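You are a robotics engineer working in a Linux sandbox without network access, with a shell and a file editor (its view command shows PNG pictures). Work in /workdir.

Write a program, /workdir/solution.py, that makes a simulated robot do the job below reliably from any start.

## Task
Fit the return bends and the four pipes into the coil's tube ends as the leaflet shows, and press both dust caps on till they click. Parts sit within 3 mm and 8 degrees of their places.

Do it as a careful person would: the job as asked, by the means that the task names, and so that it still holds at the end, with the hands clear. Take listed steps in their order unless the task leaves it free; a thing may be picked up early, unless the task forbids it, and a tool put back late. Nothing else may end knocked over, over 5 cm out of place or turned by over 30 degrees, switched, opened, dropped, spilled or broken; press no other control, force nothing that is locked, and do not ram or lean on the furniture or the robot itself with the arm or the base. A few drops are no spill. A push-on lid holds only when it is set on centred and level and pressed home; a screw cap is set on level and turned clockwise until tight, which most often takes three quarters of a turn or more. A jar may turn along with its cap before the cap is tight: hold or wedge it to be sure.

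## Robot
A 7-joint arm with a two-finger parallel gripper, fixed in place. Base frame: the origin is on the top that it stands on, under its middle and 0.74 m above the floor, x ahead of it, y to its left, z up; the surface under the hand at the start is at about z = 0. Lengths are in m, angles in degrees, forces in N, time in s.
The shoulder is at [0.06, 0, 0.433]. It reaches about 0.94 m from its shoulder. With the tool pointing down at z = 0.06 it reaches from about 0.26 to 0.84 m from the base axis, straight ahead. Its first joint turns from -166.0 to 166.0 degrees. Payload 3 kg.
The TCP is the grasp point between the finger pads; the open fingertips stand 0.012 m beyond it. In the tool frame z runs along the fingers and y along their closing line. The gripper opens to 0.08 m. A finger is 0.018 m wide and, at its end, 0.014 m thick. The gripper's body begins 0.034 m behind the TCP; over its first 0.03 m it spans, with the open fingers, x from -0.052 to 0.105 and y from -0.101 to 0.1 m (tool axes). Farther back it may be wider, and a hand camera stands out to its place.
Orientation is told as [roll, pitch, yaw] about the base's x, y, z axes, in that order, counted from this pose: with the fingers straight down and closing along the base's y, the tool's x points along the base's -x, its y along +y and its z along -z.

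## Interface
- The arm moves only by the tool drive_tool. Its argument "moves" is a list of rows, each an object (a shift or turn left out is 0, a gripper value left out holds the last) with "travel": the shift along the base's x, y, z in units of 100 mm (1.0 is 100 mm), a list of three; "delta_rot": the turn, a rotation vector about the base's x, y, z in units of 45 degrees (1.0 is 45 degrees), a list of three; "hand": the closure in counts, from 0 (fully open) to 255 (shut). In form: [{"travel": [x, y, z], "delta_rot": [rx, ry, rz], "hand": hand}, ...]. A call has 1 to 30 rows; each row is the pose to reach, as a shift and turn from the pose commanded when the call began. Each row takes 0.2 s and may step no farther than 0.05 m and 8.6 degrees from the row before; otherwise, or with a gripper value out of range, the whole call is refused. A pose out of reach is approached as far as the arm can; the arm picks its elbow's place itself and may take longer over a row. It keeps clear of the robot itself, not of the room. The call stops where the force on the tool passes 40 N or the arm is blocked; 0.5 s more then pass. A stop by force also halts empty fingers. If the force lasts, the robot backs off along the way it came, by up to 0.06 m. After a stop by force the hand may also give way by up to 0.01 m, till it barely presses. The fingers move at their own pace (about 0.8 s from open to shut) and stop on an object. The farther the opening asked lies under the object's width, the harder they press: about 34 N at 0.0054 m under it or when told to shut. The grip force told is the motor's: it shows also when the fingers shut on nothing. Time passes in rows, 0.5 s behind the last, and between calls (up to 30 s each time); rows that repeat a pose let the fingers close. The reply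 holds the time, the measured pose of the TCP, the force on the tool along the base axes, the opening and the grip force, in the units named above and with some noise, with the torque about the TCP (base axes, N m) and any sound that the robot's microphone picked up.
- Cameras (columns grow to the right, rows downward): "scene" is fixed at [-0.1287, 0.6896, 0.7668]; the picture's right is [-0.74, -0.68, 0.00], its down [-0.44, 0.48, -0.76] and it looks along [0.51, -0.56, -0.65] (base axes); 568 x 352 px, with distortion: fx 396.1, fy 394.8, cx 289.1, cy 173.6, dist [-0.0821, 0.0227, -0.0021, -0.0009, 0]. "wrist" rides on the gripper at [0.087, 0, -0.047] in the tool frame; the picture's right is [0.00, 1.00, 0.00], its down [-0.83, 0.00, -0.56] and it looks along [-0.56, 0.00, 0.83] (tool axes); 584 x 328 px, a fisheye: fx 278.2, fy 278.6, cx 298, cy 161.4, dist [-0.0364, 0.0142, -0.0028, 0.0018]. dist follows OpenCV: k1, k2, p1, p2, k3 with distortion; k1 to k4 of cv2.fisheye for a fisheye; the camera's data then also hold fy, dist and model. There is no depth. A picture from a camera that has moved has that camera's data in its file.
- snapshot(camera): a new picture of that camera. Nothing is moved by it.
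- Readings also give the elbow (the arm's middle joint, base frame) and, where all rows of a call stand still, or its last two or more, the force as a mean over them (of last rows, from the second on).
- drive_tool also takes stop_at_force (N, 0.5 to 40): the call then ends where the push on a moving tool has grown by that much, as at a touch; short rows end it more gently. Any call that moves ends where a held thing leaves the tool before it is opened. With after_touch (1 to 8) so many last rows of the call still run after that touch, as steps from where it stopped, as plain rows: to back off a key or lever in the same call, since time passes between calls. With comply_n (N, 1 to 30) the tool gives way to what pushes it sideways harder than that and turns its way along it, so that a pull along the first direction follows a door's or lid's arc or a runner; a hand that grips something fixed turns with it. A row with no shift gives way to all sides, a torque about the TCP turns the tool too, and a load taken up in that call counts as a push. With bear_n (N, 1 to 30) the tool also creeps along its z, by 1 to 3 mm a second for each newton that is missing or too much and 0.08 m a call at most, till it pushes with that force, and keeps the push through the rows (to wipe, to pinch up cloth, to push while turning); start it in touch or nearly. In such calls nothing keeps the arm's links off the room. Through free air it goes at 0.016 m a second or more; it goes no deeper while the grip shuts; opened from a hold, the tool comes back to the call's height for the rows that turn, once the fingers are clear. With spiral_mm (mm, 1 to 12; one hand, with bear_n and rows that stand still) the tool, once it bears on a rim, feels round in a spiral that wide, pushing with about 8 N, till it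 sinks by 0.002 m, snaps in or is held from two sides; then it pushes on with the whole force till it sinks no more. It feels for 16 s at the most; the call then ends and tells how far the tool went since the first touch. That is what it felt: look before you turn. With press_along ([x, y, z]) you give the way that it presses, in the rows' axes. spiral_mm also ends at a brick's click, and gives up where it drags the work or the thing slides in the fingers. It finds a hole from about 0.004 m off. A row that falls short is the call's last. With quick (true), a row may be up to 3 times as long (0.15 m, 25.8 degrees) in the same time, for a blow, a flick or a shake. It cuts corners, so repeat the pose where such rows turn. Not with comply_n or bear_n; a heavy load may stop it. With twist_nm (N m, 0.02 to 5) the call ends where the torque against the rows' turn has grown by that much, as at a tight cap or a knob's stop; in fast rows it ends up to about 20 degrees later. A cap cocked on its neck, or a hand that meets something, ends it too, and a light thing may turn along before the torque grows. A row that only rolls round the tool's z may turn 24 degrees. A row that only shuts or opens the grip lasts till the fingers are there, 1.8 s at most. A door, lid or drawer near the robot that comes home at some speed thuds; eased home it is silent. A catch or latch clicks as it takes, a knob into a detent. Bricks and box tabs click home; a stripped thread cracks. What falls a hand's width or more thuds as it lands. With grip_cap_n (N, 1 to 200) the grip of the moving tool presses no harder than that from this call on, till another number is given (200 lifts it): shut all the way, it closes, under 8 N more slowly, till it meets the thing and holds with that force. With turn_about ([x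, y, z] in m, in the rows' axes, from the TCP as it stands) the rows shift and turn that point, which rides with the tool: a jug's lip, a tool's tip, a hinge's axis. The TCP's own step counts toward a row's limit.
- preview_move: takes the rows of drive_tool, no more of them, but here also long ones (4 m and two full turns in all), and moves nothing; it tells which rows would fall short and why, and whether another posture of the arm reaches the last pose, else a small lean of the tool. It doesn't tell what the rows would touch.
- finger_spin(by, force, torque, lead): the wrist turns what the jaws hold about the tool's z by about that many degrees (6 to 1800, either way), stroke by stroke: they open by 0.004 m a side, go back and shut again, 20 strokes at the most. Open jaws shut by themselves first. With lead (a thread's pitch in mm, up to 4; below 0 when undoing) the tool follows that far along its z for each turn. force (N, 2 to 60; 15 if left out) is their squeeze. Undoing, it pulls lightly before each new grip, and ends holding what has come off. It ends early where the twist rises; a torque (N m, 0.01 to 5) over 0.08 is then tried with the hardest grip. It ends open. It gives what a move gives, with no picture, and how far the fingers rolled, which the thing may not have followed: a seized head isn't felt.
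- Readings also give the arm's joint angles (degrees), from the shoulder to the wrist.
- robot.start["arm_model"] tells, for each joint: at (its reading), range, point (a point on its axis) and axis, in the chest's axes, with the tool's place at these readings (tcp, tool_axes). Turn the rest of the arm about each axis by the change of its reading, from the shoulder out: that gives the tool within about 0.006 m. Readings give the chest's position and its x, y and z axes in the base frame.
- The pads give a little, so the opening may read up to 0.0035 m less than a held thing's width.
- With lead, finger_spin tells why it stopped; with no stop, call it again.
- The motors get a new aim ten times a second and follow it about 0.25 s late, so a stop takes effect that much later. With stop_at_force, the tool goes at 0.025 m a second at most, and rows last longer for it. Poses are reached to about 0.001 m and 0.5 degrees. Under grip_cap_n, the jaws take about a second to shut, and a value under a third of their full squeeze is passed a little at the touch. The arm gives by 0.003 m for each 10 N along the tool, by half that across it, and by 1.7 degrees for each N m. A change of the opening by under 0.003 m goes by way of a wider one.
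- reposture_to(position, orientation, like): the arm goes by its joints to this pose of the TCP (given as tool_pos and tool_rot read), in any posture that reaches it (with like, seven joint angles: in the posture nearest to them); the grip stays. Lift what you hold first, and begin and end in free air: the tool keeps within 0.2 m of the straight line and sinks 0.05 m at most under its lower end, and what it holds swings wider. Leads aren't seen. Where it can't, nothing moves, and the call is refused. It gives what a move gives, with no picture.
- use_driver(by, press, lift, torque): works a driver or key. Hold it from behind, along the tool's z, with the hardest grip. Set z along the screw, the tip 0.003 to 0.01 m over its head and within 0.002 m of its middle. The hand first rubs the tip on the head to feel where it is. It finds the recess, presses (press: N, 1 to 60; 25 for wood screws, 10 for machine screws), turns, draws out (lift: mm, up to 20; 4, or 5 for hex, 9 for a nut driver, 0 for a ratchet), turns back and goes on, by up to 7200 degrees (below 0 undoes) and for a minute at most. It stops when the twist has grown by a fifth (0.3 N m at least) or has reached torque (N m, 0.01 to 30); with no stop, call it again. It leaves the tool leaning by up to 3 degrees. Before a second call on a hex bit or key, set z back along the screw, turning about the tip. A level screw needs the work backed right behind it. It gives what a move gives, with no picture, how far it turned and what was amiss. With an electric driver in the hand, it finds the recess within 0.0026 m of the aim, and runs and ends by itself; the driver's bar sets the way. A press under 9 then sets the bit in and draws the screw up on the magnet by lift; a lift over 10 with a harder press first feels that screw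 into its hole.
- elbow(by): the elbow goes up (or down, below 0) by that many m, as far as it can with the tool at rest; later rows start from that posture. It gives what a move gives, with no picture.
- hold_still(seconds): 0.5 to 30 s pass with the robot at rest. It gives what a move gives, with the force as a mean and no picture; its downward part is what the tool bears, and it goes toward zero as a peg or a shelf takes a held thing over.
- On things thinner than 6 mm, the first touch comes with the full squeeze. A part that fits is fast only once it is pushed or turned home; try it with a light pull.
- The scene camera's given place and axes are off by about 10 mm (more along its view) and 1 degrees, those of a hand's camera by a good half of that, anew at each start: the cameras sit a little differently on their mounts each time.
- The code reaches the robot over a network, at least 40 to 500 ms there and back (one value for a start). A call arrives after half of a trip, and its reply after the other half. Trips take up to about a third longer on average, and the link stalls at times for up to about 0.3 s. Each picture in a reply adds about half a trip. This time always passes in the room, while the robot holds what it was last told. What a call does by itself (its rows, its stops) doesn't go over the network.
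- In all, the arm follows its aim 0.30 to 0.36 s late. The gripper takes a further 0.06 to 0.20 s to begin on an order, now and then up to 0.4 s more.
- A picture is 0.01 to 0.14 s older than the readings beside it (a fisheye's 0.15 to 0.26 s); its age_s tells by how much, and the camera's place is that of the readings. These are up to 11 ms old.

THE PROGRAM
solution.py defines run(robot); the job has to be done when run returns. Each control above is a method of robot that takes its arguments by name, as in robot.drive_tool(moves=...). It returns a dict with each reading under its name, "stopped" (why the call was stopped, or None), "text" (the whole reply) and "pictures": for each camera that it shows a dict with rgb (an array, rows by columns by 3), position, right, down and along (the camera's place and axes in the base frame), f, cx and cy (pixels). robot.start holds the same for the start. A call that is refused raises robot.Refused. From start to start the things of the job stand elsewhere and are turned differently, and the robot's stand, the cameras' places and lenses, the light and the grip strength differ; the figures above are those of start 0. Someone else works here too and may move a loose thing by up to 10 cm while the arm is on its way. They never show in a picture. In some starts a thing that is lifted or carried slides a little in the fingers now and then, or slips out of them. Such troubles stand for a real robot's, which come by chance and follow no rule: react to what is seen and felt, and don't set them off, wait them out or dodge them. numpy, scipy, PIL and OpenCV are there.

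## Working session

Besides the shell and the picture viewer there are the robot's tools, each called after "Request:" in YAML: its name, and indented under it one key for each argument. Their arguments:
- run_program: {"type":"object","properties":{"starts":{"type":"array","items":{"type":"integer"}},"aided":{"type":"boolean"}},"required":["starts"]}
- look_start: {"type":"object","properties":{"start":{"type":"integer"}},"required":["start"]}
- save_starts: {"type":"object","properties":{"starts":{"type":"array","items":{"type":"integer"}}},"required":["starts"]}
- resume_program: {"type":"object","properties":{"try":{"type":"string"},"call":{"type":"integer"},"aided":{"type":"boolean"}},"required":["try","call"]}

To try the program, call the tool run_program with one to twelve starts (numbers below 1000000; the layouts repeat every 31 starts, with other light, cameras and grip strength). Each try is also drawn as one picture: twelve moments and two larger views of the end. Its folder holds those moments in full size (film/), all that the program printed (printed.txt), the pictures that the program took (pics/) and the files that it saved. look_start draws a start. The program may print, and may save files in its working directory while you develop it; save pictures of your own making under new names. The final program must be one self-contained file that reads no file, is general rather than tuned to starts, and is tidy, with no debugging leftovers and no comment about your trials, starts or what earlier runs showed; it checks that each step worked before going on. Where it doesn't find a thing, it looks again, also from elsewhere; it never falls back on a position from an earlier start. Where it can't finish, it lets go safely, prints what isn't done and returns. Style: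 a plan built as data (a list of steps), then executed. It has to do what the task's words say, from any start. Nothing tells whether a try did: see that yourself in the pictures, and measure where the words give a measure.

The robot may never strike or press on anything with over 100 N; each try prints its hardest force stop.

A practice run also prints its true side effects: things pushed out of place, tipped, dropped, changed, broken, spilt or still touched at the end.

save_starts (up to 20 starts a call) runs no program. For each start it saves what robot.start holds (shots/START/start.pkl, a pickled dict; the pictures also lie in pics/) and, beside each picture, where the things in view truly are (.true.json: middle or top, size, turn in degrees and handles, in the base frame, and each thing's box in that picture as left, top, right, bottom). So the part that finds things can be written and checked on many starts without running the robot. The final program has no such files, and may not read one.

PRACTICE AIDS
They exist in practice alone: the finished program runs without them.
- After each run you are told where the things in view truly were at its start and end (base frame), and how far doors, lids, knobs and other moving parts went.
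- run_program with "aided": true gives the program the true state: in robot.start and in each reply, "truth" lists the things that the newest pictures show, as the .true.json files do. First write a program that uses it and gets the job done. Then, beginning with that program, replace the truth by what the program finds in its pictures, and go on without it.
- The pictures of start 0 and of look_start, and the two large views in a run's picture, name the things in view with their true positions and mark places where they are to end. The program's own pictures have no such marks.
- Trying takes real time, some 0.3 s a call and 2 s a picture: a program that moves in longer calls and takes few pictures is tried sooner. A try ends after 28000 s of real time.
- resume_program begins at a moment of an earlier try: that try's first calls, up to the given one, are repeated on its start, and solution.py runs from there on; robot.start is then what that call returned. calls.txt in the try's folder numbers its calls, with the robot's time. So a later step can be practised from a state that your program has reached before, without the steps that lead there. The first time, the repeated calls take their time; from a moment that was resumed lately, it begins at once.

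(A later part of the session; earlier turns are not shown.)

```bash
cd /workdir && cat src/e_vision.py; cat t8.py dl.py ed.py brief.py
```

```text
# ---------------------------------------------------------------- seeing

WARM = 0.075  # copper, brass and yellow are warmer than this; all else on the bench is not
UNSEEN = 0.5  # the match of a part that is hidden: it speaks neither for nor against it
CELL = 0.004  # the step of lattices that are searched
ROBOT_BOXES = [PEDESTAL, ((-0.1, -0.1, 0), (0.135, 0.1, 0.5))]


def sample(image, uv):
    flat = np.float32(uv).reshape(-1, 2)
    rows = np.zeros((len(flat) // 256 + 1, 256, 2), np.float32)
    rows.reshape(-1, 2)[:len(flat)] = flat
    return cv2.remap(image, rows, None, cv2.INTER_LINEAR).ravel()[:len(flat)].reshape(uv.shape[:-1])


def disc(radius):
    return cv2.getStructuringElement(cv2.MORPH_ELLIPSE, (2 * radius + 1,) * 2)


def behind(eye, points, boxes):
    """Which points lie in or behind one of the boxes."""
    rays = points.reshape(-1, 3) - eye
    hidden = np.zeros(len(rays), bool)
    slowness = 1 / (rays.T + 1e-12)
    span = rays.min(0, initial=0), rays.max(0, initial=0)
    for low, high in np.array(boxes) - eye:
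        if (high > span[0]).all() and (low < span[1]).all():
            a, b = low[:, None] * slowness, high[:, None] * slowness
            hidden |= np.minimum(a, b).max(0, initial=0) < np.maximum(a, b).min(0, initial=1)
    return hidden.reshape(points.shape[:-1])


def robust_fit(misses, x, give, scale):
    """Moves x to where the misses are least, heeding those beyond scale less and keeping x within about give of 0."""
    stiffness = 2 / give ** 2
    for _ in range(4):
        miss = misses(x)
        rates = np.array([misses(x + 1e-6 * step) - miss for step in np.eye(len(x))]) * 1e6
        weighted = rates / (1 + (miss / scale) ** 2)
        x = x - np.linalg.solve(weighted @ rates.T + np.diag(stiffness), weighted @ miss + stiffness * x)
    return x


@dataclass(eq=False)
class Camera:
    """What all views of a run share."""
    mount: np.ndarray = field(default_factory=CAMERA_MOUNT.copy)
    greens: list = field(default_factory=list)  # the bench top's colour in each picture
    bench: Bench = None

    def balanced(self, rgb):
        """The picture without its colour cast, judged by the green bench top."""
        pixels = np.float32(rgb[::4, ::4].reshape(-1, 3))
        green = pixels[(pixels[:, 1] > 1.15 * pixels[:, 0] + 8) & (pixels[:, 1] > pixels[:, 2])]
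        if len(green) > len(pixels) / 8:
            self.greens.append(np.median(green / green[:, 1:2], 0))
        return rgb * np.float32((0.7, 1, 0.86) / np.median(self.greens, 0) if self.greens else (1, 1, 1))


class View:
    """One picture of the wrist camera."""

    def __init__(self, camera, picture, tool, gap):
        self.camera, self.tool, self.gap = camera, tool, gap
        self.focal, self.centre = np.array([picture["f"], picture["fy"]]), np.array([picture["cx"], picture["cy"]])
        self.distortion = np.r_[picture["dist"][::-1], 1]
        red, green, blue = cv2.split(cv2.GaussianBlur(camera.balanced(np.asarray(picture["rgb"])), (0, 0), 0.6))
        total = red + green + blue + 30
        self.glow = red - 0.25 * green - 0.75 * blue
        self.warmth = self.glow / total
        self.warm = cv2.morphologyEx(np.uint8(self.warmth > WARM), cv2.MORPH_CLOSE, disc(2))
        self.yellow = np.uint8((green - blue > 0.2 * total) & (green > 0.7 * red))
        self.green = np.uint8((green - red > 0.055 * total) & (green > blue))
        self.lit = cv2.circle(np.zeros_like(self.warm), tuple(map(int, self.centre)), int(1.02 * picture["f"]), 1, -1)
        self.lit = cv2.erode(self.lit, disc(3), borderValue=0)

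    @property
    def eye(self):
        return apply(self.tool, self.camera.mount[:3, 3])

    def pixels(self, local):
        """Where points given in the camera's frame appear."""
        aside = np.hypot(local[..., 0], local[..., 1]) + 1e-12
        off_axis = np.minimum(np.arctan2(aside, local[..., 2]), 1.5)
        scale = off_axis * np.polyval(self.distortion, off_axis ** 2) / aside
        return local[..., :2] * scale[..., None] * self.focal + self.centre

    def project(self, points):
        return self.pixels(apply(inv(self.tool @ self.camera.mount), points))

    def sees(self, points, tool=None):
        """Which points show in this picture, or would with the tool in another pose."""
        tool = self.tool if tool is None else tool
        lens = tool @ self.camera.mount
        seen = sample(self.lit, self.pixels(apply(inv(lens), points))) > 0
        screens = [(tool, hand_boxes(self.gap)), (pose(), ROBOT_BOXES)]
        for frame, boxes in screens + ([(self.camera.bench.frame, FIXTURES)] if self.camera.bench else []):
            seen[seen] = ~behind(apply(inv(frame), lens[:3, 3]), apply(inv(frame), points[seen]), boxes)
        return seen

    def paint(self, *stacks):
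        """A mask of stacks of convex pieces."""
        mask = np.zeros_like(self.warm)
        for pieces in stacks:
            for uv in self.project(pieces):
                if length(uv - self.centre).min() < 1.1 * self.focal[0]:
                    cv2.fillConvexPoly(mask, cv2.convexHull(np.int32(uv * 16)), 1, shift=4)
        return mask

    def known(self, parts):
        """A mask of the coil's own warm pieces and of the given parts."""
        fixed = [(TUBE_END + TUBES[:, None, None]).reshape(-1, 48, 3), np.array([corners(*box) for box in BRACKETS])]
        return self.paint(*[apply(self.camera.bench.frame, pieces) for pieces in fixed], *[p.pieces for p in parts])

    def strange(self, parts):
        """A mask of what is warm and none of the known things."""
        return self.warm & (1 - cv2.dilate(self.known(parts), disc(3)))

    def outline(self, pieces):
        """Points on the silhouette of a stack of convex pieces, and its outward normals there."""
        points, normals, hulls = [], [], []
        for piece, uv in zip(pieces, self.project(pieces)):
            a = cv2.convexHull(np.float32(uv), returnPoints=False)[:, 0]
            b = np.roll(a, -1)
            sides = uv[b] - uv[a]
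            outward, marks = unit(sides[:, ::-1] * (1, -1)), np.r_[0, np.cumsum(length(sides))]
            share, side = np.modf(np.interp(np.arange(0, marks[-1], 2.0), marks, np.arange(len(marks))))
            side = side.astype(int) % len(a)
            points.append(piece[a[side]] + share[:, None] * (piece[b[side]] - piece[a[side]]))
            normals.append(outward[side])
            hulls.append((outward, dot(outward, uv[a])))
        points, normals = np.concatenate(points), np.concatenate(normals)
        beside = self.project(points) + 0.15 * normals
        outer = np.all([(beside @ outward.T - offsets).max(1) > 0 for outward, offsets in hulls], 0)
        return points[outer], normals[outer]

    def edges(self, pieces, clutter, reach):
        """Matches the silhouette with the edges of warm areas, up to reach pixels away.

        Gives the matched points, their edge pixels and normals, and how many points should have shown."""
        points, normals = self.outline(pieces)
        uv = self.project(points)
        shows = self.sees(points) & (sample(clutter, uv + 3.5 * normals) == 0)
        points, normals, uv = points[shows], normals[shows], uv[shows]
        steps = np.arange(-reach - 2.5, reach + 2.6, 0.5)
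        lines = uv[:, None] + steps[:, None] * normals[:, None]
        glow, warm = sample(self.glow, lines), sample(self.warmth, lines) > WARM
        fall = glow[:, 3:-7] + glow[:, 4:-6] - glow[:, 6:-4] - glow[:, 7:-3]
        leaves = warm[:, :-10] & ~warm[:, 10:]
        rows, edge = np.arange(len(uv)), np.clip(np.argmax(fall * leaves, 1), 1, fall.shape[1] - 2)
        before, at, after = fall[rows, edge - 1], fall[rows, edge], fall[rows, edge + 1]
        found = leaves[rows, edge] & (at >= np.maximum(np.maximum(before, after), 12))
        offset = steps[edge + 5] + 0.25 * (before - after) / np.minimum(before - 2 * at + after, -1e-6)
        return points[found], (uv + offset[:, None] * normals)[found], normals[found], len(points)


def pattern_scores(view, frame, count, yaws):
    """How well the 24 tube ends show (1 at best), for each yaw and for each spot of a lattice round a frame."""
    gaps = np.array([tube(row, column) for row in (FRONT, BACK) for column in [-1, 12, *np.arange(-0.5, 12)]])
    weights = np.r_[np.full(len(TUBES), 0.5 / len(TUBES)), np.full(len(gaps), -0.5 / len(gaps))]
    span, size = CELL * np.arange(-count - 60, count + 61), 2 * count + 1
    plane = apply(frame, grid(span, span, [RIM_Z - 0.007]))
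    seen = view.sees(plane) & (angle(view.eye - plane, Z) < 55)
    flat = np.float32((2.0 * sample(view.warm, view.project(plane)) - 1) * seen).reshape(len(span), -1)
    flat = cv2.GaussianBlur(flat, (0, 0), 0.6)
    for yaw in yaws:
        offsets = 60 + np.rint(np.r_[TUBES, gaps] @ turn(Z, yaw).T / CELL).astype(int)
        yield sum(float(w) * flat[i:i + size, j:j + size] for w, (i, j, _) in zip(weights, offsets))


def peak(scores):
    """The best score of a lattice, and where it lies."""
    cell = np.array(np.unravel_index(scores.argmax(), scores.shape)) - len(scores) // 2
    return scores.max(), np.r_[CELL * cell, 0]


def spot_coil(view):
    """How well the coil shows anywhere in a view, and the bench frame that this gives."""
    below = view.eye * (1, 1, 0)
    peaks = [peak(scores) for scores in pattern_scores(view, pose(below), 130, range(180))]
    yaw = np.argmax([score for score, _ in peaks])
    score, middle = peaks[yaw][0], below + peaks[yaw][1]
    return score, pose(middle, turn(Z, yaw if dot(turn(Z, yaw) @ X, middle - SHOULDER) > 0 else yaw + 180))


def align(camera, views):
    """Shifts the camera's mount and the bench frame to where all views agree on the pattern of tube ends."""
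    camera.mount, frame = CAMERA_MOUNT, camera.bench.frame
    scores = [next(pattern_scores(view, frame, 26, [0])) for view in views]

    def agreed(offset):
        shifts = [(inv(frame) @ view.tool)[:2, :3] @ offset / CELL for view in views]
        return peak(sum(ndimage.shift(s, shift, order=1) for s, shift in zip(scores, shifts)) / len(views))

    span = np.arange(-0.021, 0.022, 0.003)
    offset = max(grid(span, span, span[1::3]), key=lambda offset: agreed(offset)[0] - 100 * dot(offset, offset))
    camera.mount, camera.bench.frame = shifted(CAMERA_MOUNT, offset), frame @ pose(agreed(offset)[1])


def calibrate(camera, views, reaches):
    """Fits the camera's mount and the bench frame to the tube ends. Gives the worst tube's share of matched outline."""
    def bench_frame(x):
        return pose(x[:3], turn(Z, np.degrees(x[3])))

    def misses(x):
        tubes, mount = bench_frame(x), nudged(CAMERA_MOUNT, x[4:])
        return np.concatenate([dot(view.pixels(apply(inv(view.tool @ mount) @ tubes, m[:, :3])) - m[:, 3:5], m[:, 5:7])
                               for view, m in zip(views, matches)])

    frame, offset = camera.bench.frame, inv(CAMERA_MOUNT) @ camera.mount
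    x = np.r_[frame[:3, 3], np.radians(heading(frame[:3, 0])), offset[:3, 3], np.radians(rotvec(pose(), offset))]
    give = np.array([10, 10, 0.0002, 100] + [0.001] * 3 + [0.002] * 3)
    for reach in reaches:
        ends = apply(camera.bench.frame, TUBE_END + TUBES[:, None, None])
        matches, expected = [], np.zeros(len(TUBES))
        for view in views:
            clutter, rows = view.known([]), [np.zeros((0, 8))]
            for k in np.flatnonzero(view.sees(ends[:, -1, -1]) & (angle(view.eye - ends[:, -1, -1], Z) < 55)):
                points, uv, normals, count = view.edges(ends[k], clutter, reach)
                rows.append(np.c_[camera.bench.local(points), uv, normals, np.full(len(uv), k)])
                expected[k] += count
            matches.append(np.concatenate(rows))
        x = robust_fit(misses, x, give, reach / 3)
        camera.bench.frame, camera.mount = bench_frame(x), nudged(CAMERA_MOUNT, x[4:])
    close = np.concatenate(matches)[np.abs(misses(x)) < 1.2, 7].astype(int)
    return (np.bincount(close, minlength=len(TUBES)) / (expected + 5)).min()


def map_bench(bench, views):
    """Finds the cards' feet and the bench top's extent from where the green top shows."""
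    cell = 4
    x, y = [MAP_CORNER[k] + np.arange(0, MAP_SIZE[k], cell) / 1000 for k in (0, 1)]
    plane = apply(bench.frame, grid(x, y, [0]))
    green = np.any([sample(view.green & view.lit, view.project(plane)) for view in views], 0).reshape(len(x), len(y))
    covered = cv2.morphologyEx(np.uint8(~green), cv2.MORPH_OPEN, np.ones((12, 12), np.uint8)) > 0
    cards = (covered & (x[:, None] > 0.155)) | (x[:, None] > WALL_X)
    bench.card_foot = np.repeat(ndimage.minimum_filter1d(x[cards.argmax(0)], 3), cell) - cell / 1000
    bench.bare = plane[ndimage.distance_transform_edt(~covered).ravel() * cell > 50]


def refine(part, views, others, give, frame=None, reaches=(5, 3, 2)):
    """Fits a part's pose to its outline. Gives the pose and the share of the outline that matches.

    give tells how far the pose may be off along (m) and about (degrees) the axes of frame."""
    frame = pose(part.middle) if frame is None else frame
    give, change = np.r_[give[:3], np.radians(give[3:])], np.zeros(6)
    shape = apply(inv(frame), part.pieces)
    clutter = [view.known(others) for view in views]

    def misses(x):
        return np.concatenate([dot(view.project(apply(nudged(frame, x), points)) - uv, normals)
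                               for view, (points, uv, normals) in zip(views, matches)])

    for reach in reaches:
        at, matches, expected = nudged(frame, change), [], 0
        for view, mask in zip(views, clutter):
            points, uv, normals, count = view.edges(apply(at, shape), mask | view.paint(apply(at, shape)), reach)
            matches.append((apply(inv(at), points), uv, normals))
            expected += count
        if expected < 15:
            return part.pose, UNSEEN
        change = robust_fit(misses, change, give, reach / 3)
    return nudged(frame, change) @ inv(frame) @ part.pose, np.sum(np.abs(misses(change)) < 1.3) / expected


def clouds(views, parts, voxels):
    """Clusters of the voxels that look warm from all sides and belong to none of the known things."""
    masks = [view.strange(parts) for view in views]
    voxels = voxels[sum(sample(mask, view.project(voxels)) for view, mask in zip(views, masks)) >= 2]
    votes, vetoes, rays = 0, 0, 0
    for view, mask in zip(views, masks):
        uv, seen = view.project(voxels), view.sees(voxels) & (length(voxels - view.eye) < 0.65)
        vote = seen & (sample(mask, uv) > 0)
        votes, rays = votes + vote, rays + unit(voxels - view.eye) * vote[:, None]
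        vetoes = vetoes + (seen & (sample(cv2.dilate(view.warm, disc(1)), uv) == 0))
    voxels = voxels[(votes >= 2 + 3 * vetoes) & (length(rays) < 0.985 * votes)]
    if not len(voxels):
        return []
    cells = np.rint((voxels - voxels.min(0)) / 0.005).astype(int)
    filled = np.zeros(cells.max(0) + 1, bool)
    filled[tuple(cells.T)] = True
< truncated lines 283-291 >
...view.eye - middle for view in views])
    merit = np.array([view.sees(points).mean() ** 2 for view in views]) / length(rays) * (length(rays) < 0.65)
    chosen = []
    while len(chosen) < count and merit.max() > 0.1:
        chosen.append(merit.argmax())
        merit = merit * np.clip(angle(rays, rays[chosen[-1]]) / 30, 0, 1)
    return [views[k] for k in chosen]


def rough_poses(kind, seeds, cloud, views, others):
    """Of the seed poses, those that come to cover the cloud's pixels best while staying inside the warm areas."""
    radii, evidence = kind.balls[:, 3], []
    for view in views:
        uv = view.project(cloud)
        uv = uv[sample(view.strange(others), uv) > 0]
        depth = cv2.distanceTransform(view.warm, cv2.DIST_L2, 5) - cv2.distanceTransform(1 - view.warm, cv2.DIST_L2, 5)
        evidence.append((view, uv[::len(uv) // 30 + 1], depth, length(cloud.mean(0) - view.eye) / view.focal[0]))

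    def misses(poses):
        balls, rows = apply(poses, kind.balls[:, :3] - kind.middle), []
        for view, pixels, depth, metres in evidence:
            uv = view.project(balls)
            rows.append((radii - sample(depth, uv) * metres) * view.sees(balls))
            rows.append((length(uv[..., None, :, :] - pixels[:, None]) * metres - radii).min(-1))
        rows.append(2 * (0.8 * radii - balls[..., 2]))
        return np.log1p(np.maximum(np.concatenate(rows, -1), 0) / 0.004)

    poses = seeds @ pose(kind.middle)
    poses = poses[np.argsort(length(misses(poses)))[:len(seeds) // 50 + 4]]
    steps = np.diag([0.0005] * 3 + [0.025] * 3)
    for _ in range(10):
        miss = misses(poses)
        rates = misses(nudged(poses[:, None], steps)) - miss[:, None]
        change = np.linalg.solve(rates @ rates.swapaxes(1, 2) + 0.03 * np.eye(6), -rates @ miss[..., None])
        poses = nudged(poses, change[..., 0] @ steps)
    chosen = []
    for T in poses[np.argsort(length(misses(poses)))] @ pose(-kind.middle):
        if all(angle(T[:3, 2], other[:3, 2]) > 25 for other in chosen):
            chosen.append(T)
    return chosen[:2]


def tidied(kind, T, bench):
    """The pose, set exactly into a stable pose on the bench where it nearly is in one; and whether it was."""
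    if kind is not BEND:
        across = np.cross(Z, T[:3, 2]) if 30 < angle(T[:3, 2], Z) < 150 else np.cross(bench.frame[:3, 1], T[:3, 2])
        T = pose(T[:3, 3], np.c_[unit(across), unit(np.cross(T[:3, 2], across)), T[:3, 2]])
    elif T[2, 1] < 0:
        T = T @ pose(axes=turn(Z, 180))
    for rest in kind.rests:
        stable = pose(bench.frame[2, 3] * Z, turn(Z, heading(T[:3, 0]))) @ rest
        offset = apply(T, kind.middle) - apply(stable, kind.middle)
        if apart(stable, T)[1] < (20 if kind is CAP else 6) and abs(offset[2]) < 0.0025:
            return shifted(stable, offset * (1, 1, 0)), True
    return T, False


LOOSE = np.array([0.005, 0.005, 0.005, 10, 10, 10])
RESTING = np.array([0.005, 0.005, 0.0001, 0.1, 0.1, 10])


def measured(part, views, others, give=LOOSE):
    """The part as the views show it, and the share of its outline that matches."""
    fitted, match = refine(part, views, others, give)
    fitted, resting = tidied(part.kind, fitted, views[0].camera.bench)
    if resting and give is LOOSE:
        fitted, match = refine(Part(part.kind, fitted), views, others, RESTING, reaches=(2,))
    return Part(part.kind, fitted), match


def identify(cloud, views, kinds, others):
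    """The part of one of these kinds that a cloud is, or None."""
    views = best_views(views, cloud)
    if len(views) < 2:
        return None
    yellow = np.mean([sample(view.yellow, view.project(cloud)).mean() for view in views]) > 0.4
    kinds, best = [kind for kind in kinds if (kind is CAP) == yellow], (None, 0.55)
    for thorough in (False, True):
        for kind in kinds:
            axes = np.concatenate([turn(Z, np.arange(0, 360, 15)) @ rest[:3, :3] for rest in kind.rests[:2]])
            middles = cloud.mean(0)
            if thorough:
                axes = Rotation.random(1200, random_state=0).as_matrix()
                middles = middles + (np.resize(cloud, (1200, 3)) - middles) * np.linspace(0, 1, 1200)[:, None] ** 2
            for rough in rough_poses(kind, pose(middles, axes) @ pose(-kind.middle), cloud, views, others):
                best = max(best, measured(Part(kind, rough), views, others), key=lambda found: found[1])
                if best[1] > 0.8:
                    return best[0]
    return best[0]

from dl import *
d=load('16_22'); b=d['cam'].bench; near=np.array([0,0,0,130,0,50,0.]); rng=np.random.default_rng(0)
p=[p for p in d['P'] if p.kind is OUTLET and p.middle[0]>.7][0]; print(p.pose[:3])
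pl=Planner(b,OUTLET,[o for o in d['P'] if o is not p],near,[],rng); pk=list(pl.picks(p.pose))
for t in pk: pl.work_out(t.stops[0])
ok=[t for t in pk if np.isfinite(t.cost)]; print(len(pk),[(round(t.cost,1),t.stops[0].tool[:3,2].round(2),t.stops[0].tool[:3,0].round(2)) for t in ok])
print(pl.transfer(ok,b.frame@PLACES[11].pose).cost)
# load a dump
import pickle,glob,sys,time,cv2,numpy as np
from sol import *
import sol
np.set_printoptions(precision=4,suppress=True,linewidth=200)
def rundir(r):
    if r is None: return sorted(glob.glob('runs/*'))[-1]
    if str(r).startswith('runs'): return r
    a,_,b=str(r).partition('_'); return glob.glob('runs/%03d_start%s'%(int(a),b or '*'))[0]
def load(r=None):
    d=pickle.load(open(rundir(r)+'/dump.pkl','rb'))
    cam=Camera(d['mount']); 
    if d['bench']: cam.bench=Bench(*d['bench'])
    d['cam']=cam
    K={k.name:k for k in KINDS}
    d['P']=[Part(K[n],T) for n,T in d['parts']]
    return d
def rgb(d,i): return cv2.imdecode(d['pics'][i][0]['rgb'],1)
def view(d,i):
    p,tool,gap,tr=d['pics'][i]; p=dict(p); p['rgb']=rgb(d,i)
    v=View(d['cam'],p,tool,gap); v.rgb=p['rgb']; v.truth=tr; return v
def truths(d,upto=None):
    T=[]
    for p in d['pics'][:upto]:
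        for t in p[3] or []:
            if not any(np.linalg.norm(np.subtract(t['centre'],u['centre']))<.004 for u in T): T.append(t)
    return T
def centre(p):
    P=p.kind.pieces.reshape(-1,3); return apply(p.pose,(P.min(0)+P.max(0))/2)
def compare(parts,T,verbose=False):
    T=[t for t in T if t['name'] not in('leaflet','circuit chart')]
    out=[];used=set(); worst=0
    for t in T:
        c=[p for p in parts if p.kind.name==t['name']]
        p=min(c,key=lambda p:length(centre(p)-t['centre'])) if c else None
        e=(centre(p)-t['centre'])*1000 if p else np.full(3,999.)
        if length(e)>15: out.append(f"MISSED {t}"); continue
        used.add(id(p)); tilt=angle(p.pose[:3,2],Z)
        dy=(heading(p.pose[:3,0])-t['yaw']+90)%180-90 if p.kind is BEND else 0
        worst=max(worst,length(e))
        if verbose or length(e)>2 or abs(dy)>3 or abs(tilt-t['tilt'])>3: out.append(f"{t['name']} {t['centre']} err {e.round(1)} yaw {dy:.1f} tilt {tilt:.0f}/{t['tilt']}")
    for p in parts:
        if id(p) not in used: out.append(f"GHOST {p.kind.name} {centre(p)}")
    return len(T),worst,out
import sys
def rep(f,a,b):
    f=f if '.' in f else __import__('glob').glob(f'src/{f}_*.py')[0]
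    s=open(f).read(); assert s.count(a)==1,(f,s.count(a),a[:80]); open(f,'w').write(s.replace(a,b))
def cut(f,a,z,b):
    "replace from a up to (not including) z; z None = end"
    f=f if '.' in f else __import__('glob').glob(f'src/{f}_*.py')[0]
    s=open(f).read(); assert s.count(a)==1,(f,s.count(a),a[:80]); i=s.index(a); j=s.index(z,i+1) if z else len(s); open(f,'w').write(s[:i]+b+s[j:])
# condensed log: hides unremarkable lines.  brief.py [NNN[_start]]
import sys,re,glob,os,numpy as np
n=sys.argv[1] if len(sys.argv)>1 else sorted(os.listdir('runs'))[-1].split('_')[0]
os.system('date'); a,_,b=n.partition('_')
for d in sorted(glob.glob('runs/%03d_start%s'%(int(a),b or '*'))):
    if not os.path.exists(d+'/log.txt'): print('##',d,'no log'); continue
    L=open(d+'/log.txt').read().splitlines(); s=int(d.split('start')[1])
    print('##',s,'L%d'%(s%31),'spirals',sum('it sank' in l for l in L),L[-1] if L else ''); head=None
    for l in L[:-1] if 'end cpu' in L[-1] else L:
        l=re.sub(r'\s+',' ',l).replace(',','').replace('[ ','[').replace(' ]',']').replace('. ',' ').replace('.]',']').replace('[]','').replace('stopped in ','').replace('drive_tool','').replace('-row bend','').replace('bend across the rows','across').replace('return ','').strip(); l=re.sub(r'; the commanded pose[^\[]*','',l)
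        l=re.sub(r'\b0\.','.',l.split(' ',1)[-1])[:int(os.environ.get('W',200))]
        if '==' in l and 'DETOUR' not in l: head=l; continue
        m=re.search(r'ERR \[(.*?)\] yaw (\S+) tilt (\d+)/(\d+)',l)
        fine=not m or (np.linalg.norm([float(x) for x in m[1].split()])<2.5 and abs(int(m[3])-int(m[4]))<5)
        if not os.environ.get('V'):
            if fine and ' hand m' in l and (m or 'MOVED' not in l): continue
            if ' snap ' in l or '!posture' in l or 'TOUCH' in l or 'it sank' in l or 'moved first' in l or 'All the parts' in l: continue
        if head and 'DETOUR' not in l: print(head)
        head=None; print(l)
```

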